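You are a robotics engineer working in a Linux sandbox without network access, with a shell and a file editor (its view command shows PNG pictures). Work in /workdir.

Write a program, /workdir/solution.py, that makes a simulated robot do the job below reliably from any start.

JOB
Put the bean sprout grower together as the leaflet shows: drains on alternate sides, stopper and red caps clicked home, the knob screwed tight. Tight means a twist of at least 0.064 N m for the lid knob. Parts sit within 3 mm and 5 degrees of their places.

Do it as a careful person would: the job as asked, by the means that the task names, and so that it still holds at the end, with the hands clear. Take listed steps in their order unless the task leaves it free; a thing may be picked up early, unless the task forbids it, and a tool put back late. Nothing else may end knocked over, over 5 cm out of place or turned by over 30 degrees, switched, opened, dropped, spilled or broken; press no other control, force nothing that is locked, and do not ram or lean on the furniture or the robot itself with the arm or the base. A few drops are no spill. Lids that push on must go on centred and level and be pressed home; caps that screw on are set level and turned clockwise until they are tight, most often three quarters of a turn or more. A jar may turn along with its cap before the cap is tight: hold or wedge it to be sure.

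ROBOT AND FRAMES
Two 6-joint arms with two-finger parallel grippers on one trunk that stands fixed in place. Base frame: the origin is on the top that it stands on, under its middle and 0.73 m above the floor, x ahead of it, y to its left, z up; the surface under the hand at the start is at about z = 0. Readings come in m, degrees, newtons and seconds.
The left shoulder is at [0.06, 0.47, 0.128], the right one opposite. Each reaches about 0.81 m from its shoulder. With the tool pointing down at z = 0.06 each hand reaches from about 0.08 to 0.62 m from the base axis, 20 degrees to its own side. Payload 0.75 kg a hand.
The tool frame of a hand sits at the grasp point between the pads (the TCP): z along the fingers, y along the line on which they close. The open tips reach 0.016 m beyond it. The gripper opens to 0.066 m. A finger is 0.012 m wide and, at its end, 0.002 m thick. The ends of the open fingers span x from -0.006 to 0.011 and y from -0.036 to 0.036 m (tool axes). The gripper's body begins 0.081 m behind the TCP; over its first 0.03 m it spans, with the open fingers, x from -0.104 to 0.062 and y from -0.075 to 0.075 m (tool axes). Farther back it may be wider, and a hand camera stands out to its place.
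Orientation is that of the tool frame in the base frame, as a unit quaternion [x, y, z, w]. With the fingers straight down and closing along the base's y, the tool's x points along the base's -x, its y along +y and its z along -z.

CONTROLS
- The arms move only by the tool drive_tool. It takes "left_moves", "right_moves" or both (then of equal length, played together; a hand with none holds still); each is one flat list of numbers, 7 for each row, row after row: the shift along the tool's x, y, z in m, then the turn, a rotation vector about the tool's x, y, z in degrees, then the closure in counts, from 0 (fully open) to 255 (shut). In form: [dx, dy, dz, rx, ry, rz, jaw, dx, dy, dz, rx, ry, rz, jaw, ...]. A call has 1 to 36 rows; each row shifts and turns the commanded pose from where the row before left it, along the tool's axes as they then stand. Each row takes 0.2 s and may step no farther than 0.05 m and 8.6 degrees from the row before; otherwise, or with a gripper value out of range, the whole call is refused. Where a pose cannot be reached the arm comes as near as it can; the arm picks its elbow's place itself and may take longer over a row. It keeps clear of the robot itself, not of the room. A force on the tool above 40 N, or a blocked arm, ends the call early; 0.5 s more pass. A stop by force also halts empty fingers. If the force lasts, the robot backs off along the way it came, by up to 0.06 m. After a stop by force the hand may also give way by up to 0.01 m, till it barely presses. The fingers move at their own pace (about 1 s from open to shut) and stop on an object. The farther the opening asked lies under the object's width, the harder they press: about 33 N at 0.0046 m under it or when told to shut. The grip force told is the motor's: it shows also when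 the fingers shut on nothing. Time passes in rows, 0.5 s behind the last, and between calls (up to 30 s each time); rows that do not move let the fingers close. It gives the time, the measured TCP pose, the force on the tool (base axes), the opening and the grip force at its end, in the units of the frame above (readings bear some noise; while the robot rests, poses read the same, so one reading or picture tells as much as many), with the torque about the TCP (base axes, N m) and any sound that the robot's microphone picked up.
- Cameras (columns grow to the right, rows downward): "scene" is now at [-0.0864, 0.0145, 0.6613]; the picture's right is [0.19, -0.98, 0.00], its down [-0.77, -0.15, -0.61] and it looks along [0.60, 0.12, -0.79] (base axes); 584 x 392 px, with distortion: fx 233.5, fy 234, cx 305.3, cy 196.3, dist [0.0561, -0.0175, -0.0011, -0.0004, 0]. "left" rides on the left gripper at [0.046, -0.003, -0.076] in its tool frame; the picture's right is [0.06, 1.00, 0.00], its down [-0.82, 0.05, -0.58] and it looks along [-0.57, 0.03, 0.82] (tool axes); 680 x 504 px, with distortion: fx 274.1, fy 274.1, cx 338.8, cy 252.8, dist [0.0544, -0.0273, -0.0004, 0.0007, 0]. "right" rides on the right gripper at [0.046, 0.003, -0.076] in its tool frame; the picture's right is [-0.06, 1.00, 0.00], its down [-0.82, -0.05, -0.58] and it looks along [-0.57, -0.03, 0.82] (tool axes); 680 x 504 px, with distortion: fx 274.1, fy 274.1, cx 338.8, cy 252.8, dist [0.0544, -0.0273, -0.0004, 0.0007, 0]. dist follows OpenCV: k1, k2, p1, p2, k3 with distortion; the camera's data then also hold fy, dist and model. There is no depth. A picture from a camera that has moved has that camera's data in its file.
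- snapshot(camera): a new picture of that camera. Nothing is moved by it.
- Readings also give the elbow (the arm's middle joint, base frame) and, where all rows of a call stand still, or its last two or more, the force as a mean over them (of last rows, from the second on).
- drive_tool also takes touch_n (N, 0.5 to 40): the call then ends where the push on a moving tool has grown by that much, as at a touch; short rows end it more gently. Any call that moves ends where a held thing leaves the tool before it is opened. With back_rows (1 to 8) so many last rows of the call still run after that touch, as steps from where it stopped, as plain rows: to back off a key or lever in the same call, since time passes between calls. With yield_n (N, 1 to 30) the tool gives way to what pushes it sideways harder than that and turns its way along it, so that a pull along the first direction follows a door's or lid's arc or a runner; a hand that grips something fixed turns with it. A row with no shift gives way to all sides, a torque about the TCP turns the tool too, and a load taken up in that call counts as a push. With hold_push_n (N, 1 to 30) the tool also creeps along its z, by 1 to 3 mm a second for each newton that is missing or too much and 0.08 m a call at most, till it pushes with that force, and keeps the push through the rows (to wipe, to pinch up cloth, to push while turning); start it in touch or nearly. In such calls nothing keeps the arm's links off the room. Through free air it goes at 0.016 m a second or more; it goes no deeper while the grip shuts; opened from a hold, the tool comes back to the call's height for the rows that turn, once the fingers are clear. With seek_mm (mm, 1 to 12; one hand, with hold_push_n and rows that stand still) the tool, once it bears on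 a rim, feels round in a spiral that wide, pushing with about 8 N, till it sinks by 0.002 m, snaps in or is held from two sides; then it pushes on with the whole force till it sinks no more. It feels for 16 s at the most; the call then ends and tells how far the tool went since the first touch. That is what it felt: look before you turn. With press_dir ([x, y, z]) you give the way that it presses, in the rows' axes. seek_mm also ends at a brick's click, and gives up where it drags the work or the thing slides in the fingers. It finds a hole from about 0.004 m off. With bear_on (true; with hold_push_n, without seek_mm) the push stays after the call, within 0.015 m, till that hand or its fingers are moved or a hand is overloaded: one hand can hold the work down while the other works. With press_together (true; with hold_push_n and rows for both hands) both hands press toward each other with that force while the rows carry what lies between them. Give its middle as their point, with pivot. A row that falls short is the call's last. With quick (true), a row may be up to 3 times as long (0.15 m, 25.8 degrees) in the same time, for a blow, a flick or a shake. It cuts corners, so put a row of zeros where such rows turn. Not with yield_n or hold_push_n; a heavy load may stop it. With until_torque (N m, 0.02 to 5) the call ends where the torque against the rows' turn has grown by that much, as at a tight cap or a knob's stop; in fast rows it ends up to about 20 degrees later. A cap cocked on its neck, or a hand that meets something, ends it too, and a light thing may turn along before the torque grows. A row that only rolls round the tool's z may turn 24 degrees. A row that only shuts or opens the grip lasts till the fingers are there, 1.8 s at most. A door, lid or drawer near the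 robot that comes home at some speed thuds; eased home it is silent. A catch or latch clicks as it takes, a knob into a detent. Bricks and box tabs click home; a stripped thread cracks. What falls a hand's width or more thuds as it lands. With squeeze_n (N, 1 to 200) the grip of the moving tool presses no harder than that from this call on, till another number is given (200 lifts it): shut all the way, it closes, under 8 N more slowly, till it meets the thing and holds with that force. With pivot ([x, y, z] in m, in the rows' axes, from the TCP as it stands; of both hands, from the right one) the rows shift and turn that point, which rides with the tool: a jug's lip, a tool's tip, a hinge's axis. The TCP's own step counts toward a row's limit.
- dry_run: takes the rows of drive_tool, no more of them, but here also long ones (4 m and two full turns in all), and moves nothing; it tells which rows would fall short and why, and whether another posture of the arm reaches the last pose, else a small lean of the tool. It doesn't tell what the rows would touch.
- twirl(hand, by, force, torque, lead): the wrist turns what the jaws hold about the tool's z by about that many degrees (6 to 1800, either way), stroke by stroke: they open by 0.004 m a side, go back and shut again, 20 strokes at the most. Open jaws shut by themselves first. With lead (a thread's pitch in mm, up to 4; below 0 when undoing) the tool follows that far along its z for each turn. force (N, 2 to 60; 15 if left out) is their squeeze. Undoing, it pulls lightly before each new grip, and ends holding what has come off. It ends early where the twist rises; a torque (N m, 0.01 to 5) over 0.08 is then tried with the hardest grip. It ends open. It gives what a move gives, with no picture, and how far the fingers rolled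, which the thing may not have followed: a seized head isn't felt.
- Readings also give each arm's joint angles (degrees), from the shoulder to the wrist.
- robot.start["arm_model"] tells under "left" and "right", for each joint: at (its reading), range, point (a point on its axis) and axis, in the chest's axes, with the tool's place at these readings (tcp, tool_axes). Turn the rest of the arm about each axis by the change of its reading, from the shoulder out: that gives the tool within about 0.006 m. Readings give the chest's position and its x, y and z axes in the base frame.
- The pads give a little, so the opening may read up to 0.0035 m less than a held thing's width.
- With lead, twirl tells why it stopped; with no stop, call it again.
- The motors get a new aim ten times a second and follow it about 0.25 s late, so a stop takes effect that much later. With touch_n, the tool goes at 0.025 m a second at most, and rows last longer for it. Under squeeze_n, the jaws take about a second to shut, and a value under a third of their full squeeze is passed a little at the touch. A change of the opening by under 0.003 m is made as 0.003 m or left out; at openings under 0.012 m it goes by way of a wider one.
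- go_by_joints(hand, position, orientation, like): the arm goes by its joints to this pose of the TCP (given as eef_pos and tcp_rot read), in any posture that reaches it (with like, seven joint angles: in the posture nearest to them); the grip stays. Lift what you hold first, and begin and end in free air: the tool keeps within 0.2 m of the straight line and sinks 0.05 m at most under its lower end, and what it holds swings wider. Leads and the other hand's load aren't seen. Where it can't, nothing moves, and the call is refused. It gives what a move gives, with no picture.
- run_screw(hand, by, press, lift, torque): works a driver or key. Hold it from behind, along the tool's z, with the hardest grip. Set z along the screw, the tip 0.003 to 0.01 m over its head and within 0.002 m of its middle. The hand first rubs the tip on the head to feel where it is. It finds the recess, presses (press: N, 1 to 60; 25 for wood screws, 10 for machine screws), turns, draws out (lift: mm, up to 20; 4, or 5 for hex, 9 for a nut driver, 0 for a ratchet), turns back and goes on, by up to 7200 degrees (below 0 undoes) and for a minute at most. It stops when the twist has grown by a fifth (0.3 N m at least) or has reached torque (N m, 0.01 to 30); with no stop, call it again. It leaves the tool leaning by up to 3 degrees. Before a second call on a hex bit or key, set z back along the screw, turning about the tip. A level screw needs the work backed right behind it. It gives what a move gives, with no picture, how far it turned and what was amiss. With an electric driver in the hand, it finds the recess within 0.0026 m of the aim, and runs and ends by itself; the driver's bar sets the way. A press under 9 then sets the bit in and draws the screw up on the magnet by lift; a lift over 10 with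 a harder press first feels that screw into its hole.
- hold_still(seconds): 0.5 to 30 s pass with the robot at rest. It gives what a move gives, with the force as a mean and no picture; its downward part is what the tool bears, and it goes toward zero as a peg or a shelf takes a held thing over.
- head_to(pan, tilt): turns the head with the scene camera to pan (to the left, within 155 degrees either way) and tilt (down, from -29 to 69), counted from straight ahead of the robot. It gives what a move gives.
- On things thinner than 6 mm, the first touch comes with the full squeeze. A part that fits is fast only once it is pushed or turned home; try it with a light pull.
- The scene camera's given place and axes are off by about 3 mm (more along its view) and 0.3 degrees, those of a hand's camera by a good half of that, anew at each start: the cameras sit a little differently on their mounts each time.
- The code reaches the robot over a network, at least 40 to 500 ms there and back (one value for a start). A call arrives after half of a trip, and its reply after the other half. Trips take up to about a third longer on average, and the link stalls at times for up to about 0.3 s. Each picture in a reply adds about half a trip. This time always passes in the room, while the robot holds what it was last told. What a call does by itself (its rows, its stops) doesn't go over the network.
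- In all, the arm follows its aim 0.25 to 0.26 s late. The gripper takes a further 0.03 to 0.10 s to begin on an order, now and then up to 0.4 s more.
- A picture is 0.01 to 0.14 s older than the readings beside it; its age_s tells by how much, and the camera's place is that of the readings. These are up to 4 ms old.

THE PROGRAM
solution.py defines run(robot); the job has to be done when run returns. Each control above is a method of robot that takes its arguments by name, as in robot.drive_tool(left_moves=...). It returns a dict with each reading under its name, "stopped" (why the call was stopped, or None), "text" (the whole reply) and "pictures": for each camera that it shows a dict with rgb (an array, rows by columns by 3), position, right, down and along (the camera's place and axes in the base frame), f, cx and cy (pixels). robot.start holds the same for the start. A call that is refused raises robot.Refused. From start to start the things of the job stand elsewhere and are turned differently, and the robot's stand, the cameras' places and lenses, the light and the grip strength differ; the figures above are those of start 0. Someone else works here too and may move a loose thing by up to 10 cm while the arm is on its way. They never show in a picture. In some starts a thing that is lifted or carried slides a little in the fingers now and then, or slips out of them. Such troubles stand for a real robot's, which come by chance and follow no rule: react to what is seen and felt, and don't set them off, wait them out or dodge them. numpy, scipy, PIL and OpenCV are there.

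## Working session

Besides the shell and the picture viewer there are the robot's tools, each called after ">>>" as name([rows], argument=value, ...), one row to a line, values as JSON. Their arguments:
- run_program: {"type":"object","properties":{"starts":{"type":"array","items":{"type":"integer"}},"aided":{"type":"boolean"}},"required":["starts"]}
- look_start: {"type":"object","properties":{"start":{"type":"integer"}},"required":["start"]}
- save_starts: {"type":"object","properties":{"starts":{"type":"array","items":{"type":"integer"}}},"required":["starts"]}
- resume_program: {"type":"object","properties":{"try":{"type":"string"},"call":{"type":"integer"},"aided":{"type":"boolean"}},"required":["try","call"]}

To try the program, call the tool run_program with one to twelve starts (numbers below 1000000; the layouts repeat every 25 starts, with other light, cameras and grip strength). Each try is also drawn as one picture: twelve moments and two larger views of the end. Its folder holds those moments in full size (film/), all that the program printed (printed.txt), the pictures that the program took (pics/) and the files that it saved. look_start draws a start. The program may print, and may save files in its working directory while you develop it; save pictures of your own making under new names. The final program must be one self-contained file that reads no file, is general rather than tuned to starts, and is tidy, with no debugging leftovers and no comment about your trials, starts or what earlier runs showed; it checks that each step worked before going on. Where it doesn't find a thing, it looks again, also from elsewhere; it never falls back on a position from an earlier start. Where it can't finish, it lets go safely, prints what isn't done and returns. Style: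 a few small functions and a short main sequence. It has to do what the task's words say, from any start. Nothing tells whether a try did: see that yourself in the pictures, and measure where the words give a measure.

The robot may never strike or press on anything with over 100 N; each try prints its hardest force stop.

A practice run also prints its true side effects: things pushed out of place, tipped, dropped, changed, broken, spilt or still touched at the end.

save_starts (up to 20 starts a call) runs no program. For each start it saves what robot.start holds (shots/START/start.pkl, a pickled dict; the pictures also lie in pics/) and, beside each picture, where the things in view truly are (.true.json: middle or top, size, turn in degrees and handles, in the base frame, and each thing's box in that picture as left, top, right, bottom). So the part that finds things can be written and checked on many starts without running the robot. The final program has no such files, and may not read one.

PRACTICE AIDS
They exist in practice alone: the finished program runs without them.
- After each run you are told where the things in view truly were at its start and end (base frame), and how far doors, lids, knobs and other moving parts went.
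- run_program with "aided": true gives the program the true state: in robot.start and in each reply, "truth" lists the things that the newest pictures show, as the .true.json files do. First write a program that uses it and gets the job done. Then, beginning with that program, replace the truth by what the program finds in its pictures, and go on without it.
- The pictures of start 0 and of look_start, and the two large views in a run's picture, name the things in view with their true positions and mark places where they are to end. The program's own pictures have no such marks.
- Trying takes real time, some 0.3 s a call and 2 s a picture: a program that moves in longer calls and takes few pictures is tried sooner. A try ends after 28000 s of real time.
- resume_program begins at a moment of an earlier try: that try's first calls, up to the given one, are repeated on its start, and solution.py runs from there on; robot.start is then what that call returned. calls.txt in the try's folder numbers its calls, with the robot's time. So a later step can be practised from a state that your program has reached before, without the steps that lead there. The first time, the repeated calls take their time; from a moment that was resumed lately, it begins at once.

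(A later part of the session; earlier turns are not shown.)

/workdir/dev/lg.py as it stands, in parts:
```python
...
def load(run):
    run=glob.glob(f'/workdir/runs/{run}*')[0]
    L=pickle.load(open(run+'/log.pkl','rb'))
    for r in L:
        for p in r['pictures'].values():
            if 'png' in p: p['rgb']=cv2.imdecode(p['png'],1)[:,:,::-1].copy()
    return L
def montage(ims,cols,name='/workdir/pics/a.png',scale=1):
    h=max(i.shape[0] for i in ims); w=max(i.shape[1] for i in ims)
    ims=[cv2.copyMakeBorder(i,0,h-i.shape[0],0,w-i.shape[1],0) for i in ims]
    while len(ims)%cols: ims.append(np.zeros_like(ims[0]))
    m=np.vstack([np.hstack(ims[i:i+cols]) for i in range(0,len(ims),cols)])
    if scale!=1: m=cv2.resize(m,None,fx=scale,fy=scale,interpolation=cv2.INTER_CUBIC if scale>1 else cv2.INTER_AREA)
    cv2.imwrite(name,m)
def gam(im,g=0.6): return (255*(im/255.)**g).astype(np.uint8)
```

View /workdir/pics/a.png

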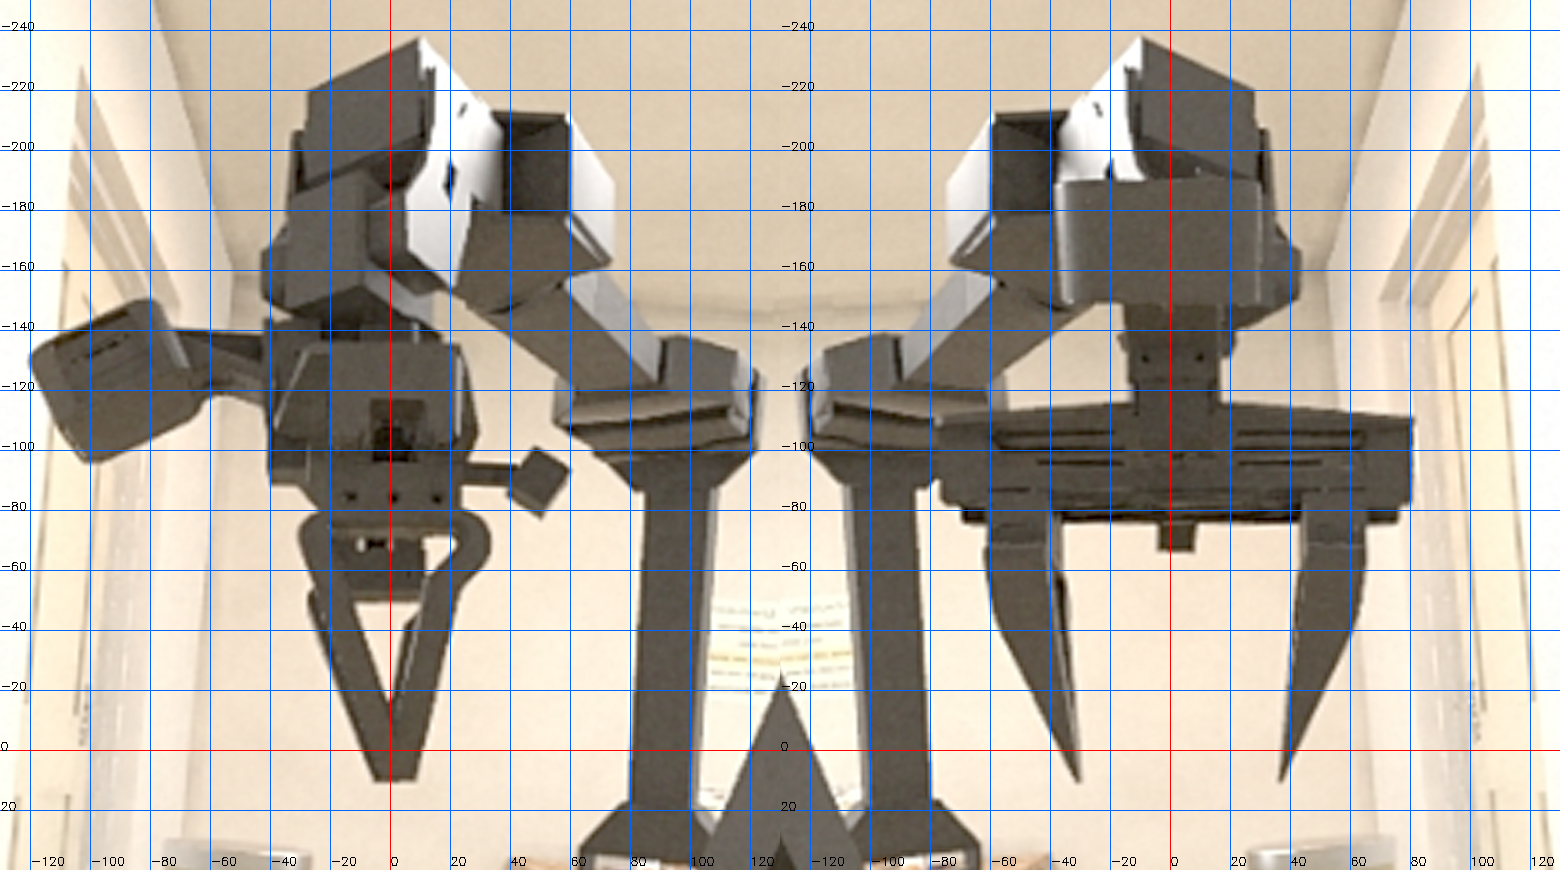

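```bash
cd /workdir; ls; ls dev runs pics shots | head -120; cat dev/base.py
```

```text
dev
pics
runs
shots
solution.py
start0
dev:
base.py
cal006.pkl
camL.pkl
camR.pkl
geo.py
kin.py
lg.py
t1.py
t10.py
t11.py
t2.py
t3.py
t4.py
t5.py
t6.py
t7.py
t8.py
t9.py

pics:
a.png
b.png
c.png
fleft.png
fright.png
m0.png
m1.png
m2.png

runs:
002_start1
004_start4
005_start4
006_start4

shots:
0
1
10
11
12
13
14
15
16
17
18
19
2
20
21
22
23
24
3
4
5
6
7
8
9
import numpy as np, cv2, pickle, time
from scipy.spatial.transform import Rotation as Rot

DOWN = np.diag([-1.0, 1.0, -1.0])
def rz(d): return Rot.from_euler('z', d, degrees=True).as_matrix()
def ry(d): return Rot.from_euler('y', d, degrees=True).as_matrix()
def rx(d): return Rot.from_euler('x', d, degrees=True).as_matrix()
LOG=[]
def keep(tag,r):
    r=dict(r); r['tag']=tag
    r['pictures']={c:dict(p) for c,p in r['pictures'].items()}
    for p in r['pictures'].values(): p['png']=cv2.imencode('.png',p.pop('rgb')[:,:,::-1])[1]
    LOG.append(r)
def dump(): pickle.dump(LOG,open('log.pkl','wb'))
def brief(r,s):
    extra=[l for l in r['text'].split('\n') if not l.startswith(('left_','right_','chest','head','time_s')) and 'joints allow' not in l]
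    print(r['time_s'],s,r[s+'_eef_pos'],r[s+'_tcp_rot'],'F',r[s+'_contact_force'],'T',r[s+'_ft_torque'],'w',r[s+'_grip_width'],r[s+'_finger_force'],r[s+'_joint angles'],r['stopped'],extra)
class Arm:
    def __init__(s, robot, side):
        s.robot, s.side = robot, side
        s.sh=np.array([0.06,0.47 if side=='left' else -0.47,0.128])
        s.read(robot.start)
        s.cp, s.cR, s.jaw = s.p.copy(), s.R.copy(), 0
    def read(s, r):
        s.r = r
        s.p = np.array(r[s.side+'_eef_pos']); s.R = Rot.from_quat(r[s.side+'_tcp_rot']).as_matrix()
    def reach(s,p,R): return np.linalg.norm(p-0.2*R[:,2]-s.sh)
    def rows(s, p, R, jaw, step=0.04, turn=8.0):
        d = p - s.cp; rv = Rot.from_matrix(s.cR.T @ R).as_rotvec(degrees=True)
        n = int(max(1, np.ceil(np.linalg.norm(d)/step), np.ceil(np.linalg.norm(rv)/turn)))
        out = []; Rc = s.cR
        for i in range(n):
            out.append(list(Rc.T @ d / n) + list(rv/n) + [jaw]); Rc = Rc @ Rot.from_rotvec(rv/n, degrees=True).as_matrix()
        return out
    def go(s, p, R=None, jaw=None, step=0.04, **kw):
        p = np.array(p, float); R = s.cR if R is None else R; jaw = s.jaw if jaw is None else jaw
        if s.reach(p,R)>0.597: print('SKIP unreachable',p,s.reach(p,R)); return None
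        rows = s.rows(p, R, jaw, step)
        r = s.robot.drive_tool(**{s.side+'_moves': [float(x) for row in rows for x in row]}, **kw)
        s.cp, s.cR, s.jaw = p, R, jaw
        s.read(r); brief(r,s.side); r['cmd']=(p,R); keep('go '+s.side,r)
        if r['stopped'] or 'out of reach' in r['text']: s.cp,s.cR=s.p.copy(),s.R.copy()
        return r
    def snap(s,tag=''):
        r=s.robot.snapshot(camera=s.side); r['cmd']=(s.cp,s.cR); keep('snap '+s.side+' '+tag,r); return r
    def view(s,target,dist,yaw=0,pitch=0,tag=''):
        "put the target at the upper middle of the picture"
        R=rz(yaw)@ry(pitch)@DOWN
        cam=np.array(target)-dist*R@np.array([-0.26,0,0.966])
        if s.go(cam-R@np.array([0.046,0,-0.076]),R) is not None: s.snap(tag)
```

```bash
cd /workdir; cat dev/geo.py; cat dev/kin.py; cat dev/lg.py
```

```text
from lg import *
from scipy.spatial.transform import Rotation as Rot
from scipy.optimize import least_squares
from scipy.ndimage import map_coordinates
def T4(R=np.eye(3),p=(0,0,0)):
    T=np.eye(4);T[:3,:3]=R;T[:3,3]=p;return T
def rz(d): return Rot.from_euler('z', d, degrees=True).as_matrix()
def tw(x): return T4(Rot.from_rotvec(x[3:6]).as_matrix(),x[:3])
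def ap(T,P): return P@T[:3,:3].T+T[:3,3]
inv=np.linalg.inv
class Pic:
    def __init__(s,p):
        s.p=p; s.rgb=p['rgb']; R=np.array([p['right'],p['down'],p['along']]).T
        s.T=T4(Rot.from_matrix(R).as_matrix(),p['position'])
        s.g=cv2.GaussianBlur(np.sqrt(s.rgb.astype(np.float32)/255+0.01),(0,0),0.7)
    def proj(s,Pc):
        z=np.maximum(Pc[...,2],1e-3); x=Pc[...,0]/z;y=Pc[...,1]/z;k1,k2,p1,p2,_=s.p['dist'];r=np.minimum(x*x+y*y,2.6);d=1+k1*r+k2*r*r
        return np.stack([s.p['f']*(x*d+2*p1*x*y+p2*(r+2*x*x))+s.p['cx'],s.p['fy']*(y*d+p1*(r+2*y*y)+2*p2*x*y)+s.p['cy']],-1)
    def ray(s,uv):
        K=np.array([[s.p['f'],0,s.p['cx']],[0,s.p['fy'],s.p['cy']],[0,0,1]])
        n=cv2.undistortPointsIter(np.array(uv,float).reshape(-1,1,2),K,np.array(s.p['dist']),None,None,(3,30,1e-9))[:,0]
        return np.c_[n,np.ones(len(n))]
    def samp(s,uv,img=None):
        img=s.g if img is None else img
        return cv2.remap(img,uv[...,0].astype(np.float32),uv[...,1].astype(np.float32),cv2.INTER_LINEAR,borderMode=cv2.BORDER_REPLICATE)
def rsq(h,r,z,n=14,m=3):
    P=[];N=[]
    for k in range(4):
        t=(np.arange(n)+.5)/n*2-1; a=(np.arange(m)+.5)/max(m,1)*np.pi/2
        p=np.r_[np.c_[np.full(n,h),t*(h-r)],np.c_[h-r+r*np.cos(a),h-r+r*np.sin(a)]]; nn=np.r_[np.tile([1.,0],(n,1)),np.c_[np.cos(a),np.sin(a)]]
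        R=rz(90*k)[:2,:2];P.append(p@R.T);N.append(nn@R.T)
    P=np.vstack(P);N=np.vstack(N)
    return np.c_[P,np.full(len(P),z)],np.c_[N,np.zeros(len(N))]
def tang(N): return np.c_[-N[:,1],N[:,0],np.zeros(len(N))]
def search(pic,Tco,P,Tn,rng):
    uv=pic.proj(ap(Tco,P)); t=pic.proj(ap(Tco,P+1e-4*Tn))-uv; t/=np.linalg.norm(t,axis=1,keepdims=True)+1e-12; n=np.c_[t[:,1],-t[:,0]]
    d=np.arange(-rng-1,rng+1.01,0.5)
    S=sum(pic.samp(uv[:,None]+d[None,:,None]*n[:,None]+k*t[:,None]) for k in(-2,-1,0,1,2))/5
    G=np.linalg.norm(S[:,2:]-S[:,:-2],axis=2); dd=d[1:-1]
    k=np.argmax(G[:,1:-1]*np.exp(-0.5*(dd[1:-1]/rng)**2),1)+1; i=np.arange(len(k))
    a,b,c=G[i,k-1],G[i,k],G[i,k+1]; off=dd[k]+0.25*np.clip((a-c)/(a-2*b+c-1e-9),-2,2)
    h,w=pic.rgb.shape[:2]
    ok=(b>=a)&(b>=c)&(b>0.012)&(uv[:,0]>3)&(uv[:,0]<w-4)&(uv[:,1]>3)&(uv[:,1]<h-4)&(ap(Tco,P)[:,2]>0.02)
    near=pic.samp(uv[:,None]+np.array([-3,0,3])[None,:,None]*n[:,None]); 
    ok&=~((near.max(2)<0.52)&(np.ptp(near,axis=2)<0.07)).any(1)
    return uv+off[:,None]*n,n,ok,b
def fit(pic,Tco,model,rngs=(8,5,3,2,2)):
    for rng in rngs:
        P,Tn=model(inv(Tco)[:3,3]); q,n,ok,b=search(pic,Tco,P,Tn,rng)
        if ok.sum()<15: return Tco,0,9
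        f=lambda x: ((pic.proj(ap(Tco@tw(x),P[ok]))-q[ok])*n[ok]).sum(1)
        r=least_squares(f,np.zeros(6),loss='cauchy',f_scale=rng/5,x_scale=[1e-3]*3+[1e-2]*3); Tco=Tco@tw(r.x)
    return Tco,(abs(r.fun)<0.7).sum()/len(P),np.median(abs(r.fun))
def coarse(pic,Tco,model,R=40):
    P,Tn=model(inv(Tco)[:3,3]); g=cv2.GaussianBlur(pic.g,(0,0),2); gx=cv2.Sobel(g,-1,1,0)/8; gy=cv2.Sobel(g,-1,0,1)/8
    best=(-1,None); a=np.radians(np.arange(-7,7.1,0.6)); A=np.array(np.meshgrid(a,a)).reshape(2,-1).T
    Rs=Rot.from_rotvec(np.c_[A,np.zeros(len(A))]).as_matrix()
    for yaw in(-6,-4,-2,0,2,4,6):
      for s in(0.94,0.97,1,1.03,1.06):
        T=Tco@T4(rz(yaw)); T[:3,3]*=s
        Pc=ap(T,P); uv=pic.proj(Pc); t=pic.proj(ap(T,P+1e-4*Tn))-uv; t/=np.linalg.norm(t,axis=1,keepdims=True)
        U=pic.proj(np.einsum('kij,nj->kni',Rs,Pc))
        sc=np.minimum(np.linalg.norm(pic.samp(U,gx)*t[None,:,1:2]-pic.samp(U,gy)*t[None,:,0:1],axis=2),0.03).mean(1)
        k=sc.argmax()
        if sc[k]>best[0]: best=(sc[k],T4(Rs[k])@T)
    return best[1]
def draw(pic,items,scale=2,g=0.7):
    im=cv2.resize(gam(pic.rgb[:,:,::-1],g),None,fx=scale,fy=scale,interpolation=cv2.INTER_CUBIC)
    for T,P in items:
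        for u in pic.proj(ap(T,P)):
            if abs(u).max()<3000: cv2.circle(im,tuple(np.round(((u+.5)*scale-.5)*8).astype(int).tolist()),8,(255,0,255),-1,cv2.LINE_AA,3)
    return im
def shell(ho,ro,hi,ri,zt,zb,ch):
    def m(c):
        P,N=rsq(ho,ro,zt); face=((c-P)*N).sum(1)>0
        A=P-ch*np.array([0,0,1.]); A[~face]+=0
        Pi,Ni=rsq(hi,ri,zt); Pb,Nb=rsq(ho,ro,zb); v=((c-Pb)*Nb).sum(1)>0.02
        return np.r_[A[~face],Pi,Pb[v]],tang(np.r_[N[~face],Ni,Nb[v]])
    return m
def circ(r,z,c=(0,0),n=24):
    a=np.arange(n)*2*np.pi/n; N=np.c_[np.cos(a),np.sin(a),np.zeros(n)]
    return N*r+[c[0],c[1],z],N
def joint(pics,Ts,build,g0,rngs=(6,4,3,2,1.5,1.5),fixT=False):
    "build(g,c)-> P,Tn,mask ; g dict in mm"
    names=list(g0); g=np.array([g0[k] for k in names],float); Ts=list(Ts)
    for rng in rngs:
        obs=[]
        for pic,T in zip(pics,Ts):
            c=inv(T)[:3,3]; P,Tn,v=build(dict(zip(names,g/1000)),c); q,n,ok,b=search(pic,T,P,Tn,rng); obs.append((q,n,ok&v,c))
        def f(x):
            G=dict(zip(names,x[:len(g)]/1000)); out=[(x[:len(g)]-g)*0.05]
            for k,(pic,T,(q,n,ok,c)) in enumerate(zip(pics,Ts,obs)):
                P=build(G,c)[0]; d=x[len(g)+6*k:][:6]; out.append(((pic.proj(ap(T@tw(d*(0 if fixT else 1e-3)),P[ok]))-q[ok])*n[ok]).sum(1)); out.append(d*0.01)
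            return np.concatenate(out)
        r=least_squares(f,np.r_[g,np.zeros(6*len(pics))],loss='cauchy',f_scale=rng/5,max_nfev=8)
        g=r.x[:len(g)]; Ts=[T@tw(r.x[len(g)+6*k:][:6]*(0 if fixT else 1e-3)) for k,T in enumerate(Ts)]
    print({k:round(float(v),2) for k,v in zip(names,g)},'med',np.median(abs(r.fun)).round(3),'inl',(abs(r.fun)<0.7).mean().round(2))
    return dict(zip(names,g)),Ts
def cat(items): return np.vstack([i[0] for i in items]),np.vstack([i[1] for i in items]),np.concatenate([np.broadcast_to(i[2],len(i[0])) for i in items])
def through(c,P,z,h):
    t=(z-P[:,2])/(c[2]-P[:,2]); X=P+t[:,None]*(c-P); return abs(X[:,:2]).max(1)<h-0.003
def cylsil(c,r,z0,z1,ctr=(0,0),n=5):
    d=c[:2]-ctr; D=np.linalg.norm(d); a0=np.arctan2(d[1],d[0]); da=np.arccos(min(0.99,r/D))
    P=np.array([[ctr[0]+r*np.cos(a0+s*da),ctr[1]+r*np.sin(a0+s*da),z] for s in(-1,1) for z in np.linspace(z0,z1,n+2)[1:-1]])
    return P,np.tile([0,0,1.],(len(P),1)),D>r*1.2
def facing(c,P,N): return ((c-P)*N).sum(1)/np.linalg.norm(c-P,axis=1)
import numpy as np
from scipy.spatial.transform import Rotation as Rot
def Rx(a): return Rot.from_rotvec([a,0,0]).as_matrix()
def Ry(a): return Rot.from_rotvec([0,a,0]).as_matrix()
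def Rz(a): return Rot.from_rotvec([0,0,a]).as_matrix()
TOOL=np.array([[0,0,1.],[0,1,0],[-1,0,0]])
def canon(q,side):
    s=1 if side=='right' else -1
    return np.radians([s*q[0],q[1],q[3],s*q[4],q[5],s*q[6]])
def sh(side): return np.array([0.06,-0.47 if side=='right' else 0.47,0.128])
def fk(a,side):
    R=Rz(a[0])@Ry(a[1]); e=sh(side)+R@[0.06,0,0.3]; R=R@Ry(a[2]-np.pi/2); w=e+R@[0.3,0,0]; R=R@Rx(a[3])@Ry(a[4])@Rx(a[5])
    T=np.eye(4);T[:3,:3]=R@TOOL;T[:3,3]=w+R@[0.2,0,0];return T
def ik(T,side):
    w=T[:3,3]-0.2*T[:3,2]-sh(side); L=np.hypot(.06,.3); d=np.linalg.norm(w); a0=np.arctan2(w[1],w[0])
    b=np.arccos(np.clip((L*L+d*d-.09)/(2*L*d),-1,1)); c=np.arccos(np.clip((L*L+.09-d*d)/(2*L*.3),-1,1)); o=np.arctan2(.06,.3)
    a1=np.arctan2(np.hypot(w[0],w[1]),w[2])-b-o; a2=np.pi-c+o
    M=(Rz(a0)@Ry(a1+a2-np.pi/2)).T@T[:3,:3]@TOOL.T
    return np.array([a0,a1,a2,np.arctan2(M[1,0],-M[2,0]),np.arccos(M[0,0]),np.arctan2(M[0,1],M[0,2])])
def jac(a,side):
    T=fk(a,side); J=[]
    for k in range(6):
        U=fk(a+1e-6*np.eye(6)[k],side); J.append(np.r_[(U[:3,3]-T[:3,3]),Rot.from_matrix(U[:3,:3]@T[:3,:3].T).as_rotvec()]/1e-6)
    return np.array(J).T
import pickle,cv2,numpy as np,glob,json,sys
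def load(run):
    run=glob.glob(f'/workdir/runs/{run}*')[0]
    L=pickle.load(open(run+'/log.pkl','rb'))
    for r in L:
        for p in r['pictures'].values():
            if 'png' in p: p['rgb']=cv2.imdecode(p['png'],1)[:,:,::-1].copy()
    return L
def montage(ims,cols,name='/workdir/pics/a.png',scale=1):
    h=max(i.shape[0] for i in ims); w=max(i.shape[1] for i in ims)
    ims=[cv2.copyMakeBorder(i,0,h-i.shape[0],0,w-i.shape[1],0) for i in ims]
    while len(ims)%cols: ims.append(np.zeros_like(ims[0]))
    m=np.vstack([np.hstack(ims[i:i+cols]) for i in range(0,len(ims),cols)])
    if scale!=1: m=cv2.resize(m,None,fx=scale,fy=scale,interpolation=cv2.INTER_CUBIC if scale>1 else cv2.INTER_AREA)
    cv2.imwrite(name,m)
def gam(im,g=0.6): return (255*(im/255.)**g).astype(np.uint8)
```

View /workdir/start0/pics/000_scene.png

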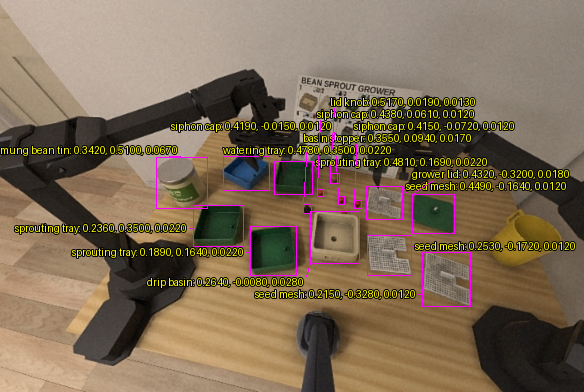

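```bash
cd /workdir; cat shots/4/pics/000_scene.true.json | head -c 3500; echo; cat solution.py | tail -60; ls runs/006_start4 runs/005_start4 runs/004_start4/pics; head -c 1500 runs/006_start4/calls.txt; head -c 3000 runs/006_start4/printed.txt
```

```text
{"time_s": 0.0, "things": [{"name": "drip basin", "centre": [0.257, 0.0, 0.028], "size": [0.136, 0.136, 0.055], "yaw": -108.0, "tilt": 0, "foot_top_z": [0.0, 0.055], "box": [286, 179, 344, 239]}, {"name": "sprouting tray", "centre": [0.187, 0.179, 0.022], "size": [0.124, 0.124, 0.044], "yaw": -90.0, "tilt": 0, "foot_top_z": [0.0, 0.044], "box": [220, 203, 275, 252]}, {"name": "seed mesh", "centre": [0.27, -0.165, 0.012], "size": [0.112, 0.112, 0.024], "yaw": -94.0, "tilt": 0, "foot_top_z": [0.0, 0.024], "box": [351, 194, 392, 232]}, {"name": "sprouting tray", "centre": [0.255, 0.33, 0.022], "size": [0.124, 0.124, 0.044], "yaw": -85.0, "tilt": 0, "foot_top_z": [0.0, 0.044], "box": [173, 181, 229, 224]}, {"name": "seed mesh", "centre": [0.312, -0.321, 0.012], "size": [0.112, 0.112, 0.024], "yaw": -109.0, "tilt": 0, "foot_top_z": [0.0, 0.024], "box": [400, 182, 445, 226]}, {"name": "sprouting tray", "centre": [0.428, 0.169, 0.022], "size": [0.124, 0.124, 0.044], "yaw": -87.0, "tilt": 0, "foot_top_z": [0.0, 0.044], "box": [244, 141, 287, 178]}, {"name": "seed mesh", "centre": [0.42, -0.16, 0.012], "size": [0.112, 0.112, 0.024], "yaw": -84.0, "tilt": 0, "foot_top_z": [0.0, 0.024], "box": [348, 157, 388, 187]}, {"name": "watering tray", "centre": [0.42, 0.341, 0.022], "size": [0.124, 0.124, 0.044], "yaw": -88.0, "tilt": 0, "foot_top_z": [0.0, 0.044], "box": [188, 140, 237, 177]}, {"name": "grower lid", "centre": [0.494, -0.341, 0.018], "size": [0.124, 0.124, 0.036], "yaw": -59.0, "tilt": 0, "foot_top_z": [0.0, 0.036], "box":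 [395, 138, 447, 176]}, {"name": "basin stopper", "centre": [0.461, 0.04, 0.017], "size": [0.028, 0.028, 0.034], "yaw": -87.0, "tilt": 0, "foot_top_z": [0.0, 0.034], "box": [303, 151, 311, 161]}, {"name": "siphon cap", "centre": [0.33, 0.142, 0.012], "size": [0.018, 0.018, 0.024], "yaw": -114.0, "tilt": 0, "foot_top_z": [0.0, 0.024], "box": [268, 183, 274, 191]}, {"name": "siphon cap", "centre": [0.376, 0.021, 0.012], "size": [0.018, 0.018, 0.024], "yaw": -68.0, "tilt": 0, "foot_top_z": [0.0, 0.024], "box": [308, 174, 313, 181]}, {"name": "siphon cap", "centre": [0.388, -0.041, 0.012], "size": [0.018, 0.018, 0.024], "yaw": -85.0, "tilt": 0, "foot_top_z": [0.0, 0.024], "box": [327, 172, 333, 180]}, {"name": "siphon cap", "centre": [0.464, -0.059, 0.012], "size": [0.018, 0.018, 0.024], "yaw": -75.0, "tilt": 0, "foot_top_z": [0.0, 0.024], "box": [333, 154, 339, 162]}, {"name": "lid knob", "centre": [0.465, -0.011, 0.013], "size": [0.03, 0.03, 0.025], "yaw": -101.0, "tilt": 0, "foot_top_z": [0.0, 0.025], "box": [317, 151, 326, 162]}, {"name": "sprout grower leaflet", "centre": [0.657, 0.026, 0.133], "size": [0.42, 0.193, 0.265], "yaw": -88.0, "tilt": 0, "foot_top_z": [0.0, 0.265], "box": [248, 34, 382, 139]}]}
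        s.sh=np.array([0.06,0.47 if side=='left' else -0.47,0.128])
        s.read(robot.start)
        s.cp, s.cR, s.jaw = s.p.copy(), s.R.copy(), 0
    def read(s, r):
        s.r = r
        s.p = np.array(r[s.side+'_eef_pos']); s.R = Rot.from_quat(r[s.side+'_tcp_rot']).as_matrix()
    def reach(s,p,R): return np.linalg.norm(p-0.2*R[:,2]-s.sh)
    def rows(s, p, R, jaw, step=0.04, turn=8.0):
        d = p - s.cp; rv = Rot.from_matrix(s.cR.T @ R).as_rotvec(degrees=True)
        n = int(max(1, np.ceil(np.linalg.norm(d)/step), np.ceil(np.linalg.norm(rv)/turn)))
        out = []; Rc = s.cR
        for i in range(n):
            out.append(list(Rc.T @ d / n) + list(rv/n) + [jaw]); Rc = Rc @ Rot.from_rotvec(rv/n, degrees=True).as_matrix()
        return out
    def go(s, p, R=None, jaw=None, step=0.04, **kw):
        p = np.array(p, float); R = s.cR if R is None else R; jaw = s.jaw if jaw is None else jaw
        if s.reach(p,R)>0.597: print('SKIP unreachable',p,s.reach(p,R)); return None
        rows = s.rows(p, R, jaw, step)
        r = s.robot.drive_tool(**{s.side+'_moves': [float(x) for row in rows for x in row]}, **kw)
        s.cp, s.cR, s.jaw = p, R, jaw
        s.read(r); brief(r,s.side); r['cmd']=(p,R); keep('go '+s.side,r)
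        if r['stopped'] or 'out of reach' in r['text']: s.cp,s.cR=s.p.copy(),s.R.copy()
        return r
    def snap(s,tag=''):
        r=s.robot.snapshot(camera=s.side); r['cmd']=(s.cp,s.cR); keep('snap '+s.side+' '+tag,r); return r
    def view(s,target,dist,yaw=0,pitch=0,tag=''):
        "put the target at the upper middle of the picture"
        R=rz(yaw)@ry(pitch)@DOWN
        cam=np.array(target)-dist*R@np.array([-0.26,0,0.966])
        if s.go(cam-R@np.array([0.046,0,-0.076]),R) is not None: s.snap(tag)
def run(robot):
    L, R = Arm(robot,'left'), Arm(robot,'right')
    keep('start',robot.start)
    L.cR=DOWN.copy(); R.cR=DOWN.copy()
    b=np.array([0.257,0,0])
    R.go([0.25,-0.30,0.2],DOWN)
    for A,s in ((L,-1),(R,1)):
        A.go([0.14,-s*0.10,0.16],DOWN) 
        for j in (0,100,180,255,0):
            r=A.go(A.cp,jaw=j); r=robot.hold_still(seconds=0.5); keep('hold',r); brief(r,A.side); A.snap('finger%d'%j)
        R0=rz(s*70)@ry(-10)@DOWN
        p=b+[0.0,s*0.01,0.125]
        A.go(p,R0); A.snap('step')
        for k in range(2):
            r=robot.hold_still(seconds=2); keep('hold',r); brief(r,A.side)
        for ax in range(3):
            for i,d in enumerate([1,1,1,1,1,1,-1,-1,-1,-1,-1,-1,-1,-1,-1,1,1,1]):
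                A.go(A.cp+np.eye(3)[ax]*d*0.0015)
                if i in (5,14): A.snap('step')
        for d in ([0.03,0,0],[-0.03,0,0],[0,0.03,0],[0,-0.03,0],[0,0,0.03]):
            A.go(p+d); A.go(p); A.snap('return')
        for y,pi,dist in [(s*20,0,.19),(s*120,-10,.19),(s*70,-30,.19),(s*70,-15,.26),(s*40,-20,.3)]:
            A.view(b+[0,0,0.02],dist,y,pi,'basin')
        A.go([0.25,-s*0.30,0.2],DOWN)
    L.go([0.25,0.12,0.2],DOWN)
    R.go([0.25,-0.12,0.17],rz(90)@ry(-50)@DOWN); R.snap('other')
    L.go(L.cp,rz(-90)@DOWN); R.snap('other')
    L.go(L.cp,rz(-135)@DOWN); R.snap('other')
    L.go(L.cp,rz(-180)@DOWN); R.snap('other')
    dump()
runs/004_start4/pics:
000_left.json
000_left.png
000_right.json
000_right.png
000_scene.json
000_scene.png
003_left.json
003_left.png
006_left.json
006_left.png
008_left.json
008_left.png
010_left.json
010_left.png
012_left.json
012_left.png
015_left.json
015_left.png
017_left.json
017_left.png
019_left.json
019_left.png
022_left.json
022_left.png
024_left.json
024_left.png
027_scene.json
027_scene.png

runs/005_start4:
calls.txt
film
film.png
log.pkl
pics
printed.txt
solution.py

runs/006_start4:
calls.txt
film
film.png
log.pkl
pics
printed.txt
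solution.py
1 2.1 s drive_tool
2 4.1 s drive_tool
3 5.0 s drive_tool
4 6.3 s hold_still
5 6.5 s snapshot
6 8.1 s drive_tool
7 9.3 s hold_still
8 9.6 s snapshot
9 10.9 s drive_tool
10 12.2 s hold_still
11 12.4 s snapshot
12 13.9 s drive_tool
13 15.2 s hold_still
14 15.4 s snapshot
15 17.3 s drive_tool
16 18.6 s hold_still
17 18.9 s snapshot
18 21.6 s drive_tool
19 21.8 s snapshot
20 24.7 s hold_still
21 27.5 s hold_still
22 28.4 s drive_tool
23 29.4 s drive_tool
24 30.4 s drive_tool
25 31.3 s drive_tool
26 32.3 s drive_tool
27 33.2 s drive_tool
28 33.5 s snapshot
29 34.6 s drive_tool
30 35.6 s drive_tool
31 36.5 s drive_tool
32 37.5 s drive_tool
33 38.5 s drive_tool
34 39.4 s drive_tool
35 40.4 s drive_tool
36 41.3 s drive_tool
37 42.3 s drive_tool
38 42.5 s snapshot
39 43.6 s drive_tool
40 44.6 s drive_tool
41 45.5 s drive_tool
42 46.5 s drive_tool
43 47.4 s drive_tool
44 48.4 s drive_tool
45 49.4 s drive_tool
46 50.3 s drive_tool
47 51.3 s drive_tool
48 51.5 s snapshot
49 52.6 s drive_tool
50 53.6 s drive_tool
51 54.5 s drive_tool
52 55.5 s drive_tool
53 56.5 s drive_tool
54 57.4 s drive_tool
55 58.4 s drive_tool
56 59.3 s drive_tool
57 60.3 s drive_tool
58 60.5 s snapshot
59 61.7 s drive_tool
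60 62.6 s drive_tool
61 63.6 s drive_tool
62 64.5 s drive_tool
63 65.5 s drive_tool
64 66.4 s drive_tool
65 67.4 s drive_tool
66 68.3 s drive_tool
67 69.3 s drive_tool
68 69.5 s snapshot
69 70.7 s drive_tool
70 71.6 s drive_tool
71 72.6 s drive_tool
72 73.5 s drive_tool
73 74.5 s drive_tool
74 75.2.1 right [0.2496, -0.2993, 0.2048] [0.0, 1.0, -0.004, -0.002] F [2.5, 3.6, 2.9] T [-0.07, 0.09, -0.02] w 0.0659 0.1 [42.1, -19.1, 0.0, 114.2, -0.1, 85.4, 42.0] None []
4.1 left [0.1384, 0.1021, 0.1654] [0.003, 1.0, 0.001, -0.002] F [0.5, -3.2, 3.5] T [0.26, 0.09, 0.0] w 0.0659 0.1 [77.8, 4.4, 0.0, 96.7, 0.2, 79.1, 77.4] None []
5.0 left [0.1385, 0.1019, 0.1652] [0.003, 1.0, 0.0, -0.002] F [0.8, 0.5, 2.6] T [0.21, 0.14, -0.01] w 0.0659 0.2 [77.9, 4.4, 0.0, 96.7, 0.2, 79.0, 77.5] None []
6.3 left [0.1385, 0.102, 0.1649] [0.003, 1.0, 0.001, -0.002] F [-1.0, 0.2, 2.6] T [0.23, 0.09, 0.0] w 0.0659 0.1 [77.9, 4.4, 0.0, 96.7, 0.2, 79.0, 77.5] None []
8.1 left [0.1392, 0.1022, 0.1647] [0.002, 1.0, 0.002, 0.001] F [-0.4, 0.5, 1.8] T [0.04, -0.07, -0.02] w 0.0401 0.1 [77.9, 4.4, 0.0, 96.8, -0.1, 79.0, 77.7] None []
9.3 left [0.1392, 0.1022, 0.1645] [0.002, 1.0, 0.002, 0.001] F [0.6, 0.8, 1.5] T [0.01, -0.01, -0.04] w 0.0401 0.1 [77.9, 4.4, 0.0, 96.8, -0.1, 79.0, 77.7] None []
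10.9 left [0.139, 0.1023, 0.1637] [0.001, 1.0, 0.003, 0.0] F [0.5, 2.4, -0.3] T [-0.03, -0.05, -0.01] w 0.019 0.0 [77.9, 4.5, 0.0, 96.8, -0.1, 79.0, 77.7] None []
12.2 left [0.1389, 0.1023, 0.1636] [0.001, 1.0, 0.003, 0.0] F [-0.2, 3.2, 0.5] T [-0.01, -0.08, 0.02] w 0.019 0.1 [77.9, 4.5, 0.0, 96.8, 0.0, 79.0, 77.7] None []
13.9 left [0.1388, 0.1023, 0.1635] [0.001, 1.0, 0.003, 0.0] F [-0.6, 1.3, -0.3] T [-0.19, -0.05, -0.03] w 0.0 25.8 [77.9, 4.5, 0.0, 96.8, 0.0, 79.0, 77.7] None []
15.2 left [0.1388, 0.1023, 0.1634] [0.001, 1.0, 0.003, 0.0] F [-0.4, 1.5, 0.4] T [-0.17, -0.06, -0.01] w 0.0 25.5 [77.9, 4.6, 0.0, 96.8, 0.0, 79.0, 77.7] None []
17.3 left [0.1388, 0.102, 0.1633] [0.001, 1.0, 0.003, 0.0] F [0.8, 1.2, 0.0] T [-0.18, -0.05, -0.05] w 0.0659 0.1 [77.9, 4.6, 0.0, 96.8, 0.0, 78.9, 77.8] None []
18.6 left [0.1388, 0.102, 0.1632] [0.001, 1.0, 0.003, 0.0] F [-0.2, 0.9, 0.7] T [-0.15, -0.07, -0.02] w 0.0659 0.2 [77.9, 4.6, 0.0, 96.8, 0.0, 78.9, 77.8] None []
21.6 left [0.2541, -0.0046, 0.1238] [0.574, 0.815, -0.044, 0.063] F [-3.2, 9.1, -1.5] T [0.26, 0.0, -0.01] w 0.0659 0.0 [67.6, 26.3, 0.0, 73.1, 0.3, 71.8, -2.8] None []
24.7 left [0.2545, -0.0055, 0.1245] [0.574, 0.815, -0.045, 0.064] F [-3.7, 7.2, -1.5] T [0.23, -0.02, 0.0] w 0.0659 0.1 [67.6, 26.4, 0.0, 72.9, 0.4, 71.7, -2.8] None []
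27.5 left [0.2547, -0.0059, 0.1247] [0.575, 0.815, -0.046, 0.065] F [-2.6, 7.2, -0.2] T [0.19, -0.01, 0.0] w 0.0659 0.1 [67.6, 26.5, 0.0, 72.8, 0.4, 71.7, -2.9] None []
28.4 left [0.2549, -0.0063, 0.1243] [0.575, 0.815, -0.046, 0.065] F [-4.0, 8.9, -0.7] T [0.1, -0.06, 0.02] w 0.0659 0.0 [67.6, 26.5, 0.0, 72.8, 0.4, 71.7, -3.0] None []
29.4 left [0.2562, -0.0074, 0.1252] [0.575, 0.814, -0.046, 0.067] F [-4.5, 9.9, -1.6] T [-0.12, -0.13, -0.02] w 0.0659 0.2 [67.5, 26.6, 0.0, 72.5, 0.4, 71.7, -3.1] None []
30.4 left [0.2574, -0.008, 0.1253] [0.575, 0.814, -0.046, 0.067] F [-5.0, 9.6, -2.1] T [-0.22, -0.21, 0.03] w 0.0659 0.1 [67.4, 26.8, 0.0, 72.2, 0.5, 71.7, -3.2] None []
31.3 left [0.2596, -0.007
```

```bash
cd /workdir/dev; python3 -c "
from lg import *
L=load('005')
ims=[]
for i,r in enumerate(L):
    for c,p in r['pictures'].items():
        im=gam(p['rgb'][:,:,::-1],0.7).copy(); cv2.putText(im,f'{i} '+r['tag'],(5,25),0,0.9,(0,0,255),2); ims.append(im)
print(len(ims))
montage(ims[:30],6,scale=0.45)
"

```

```text
33
```

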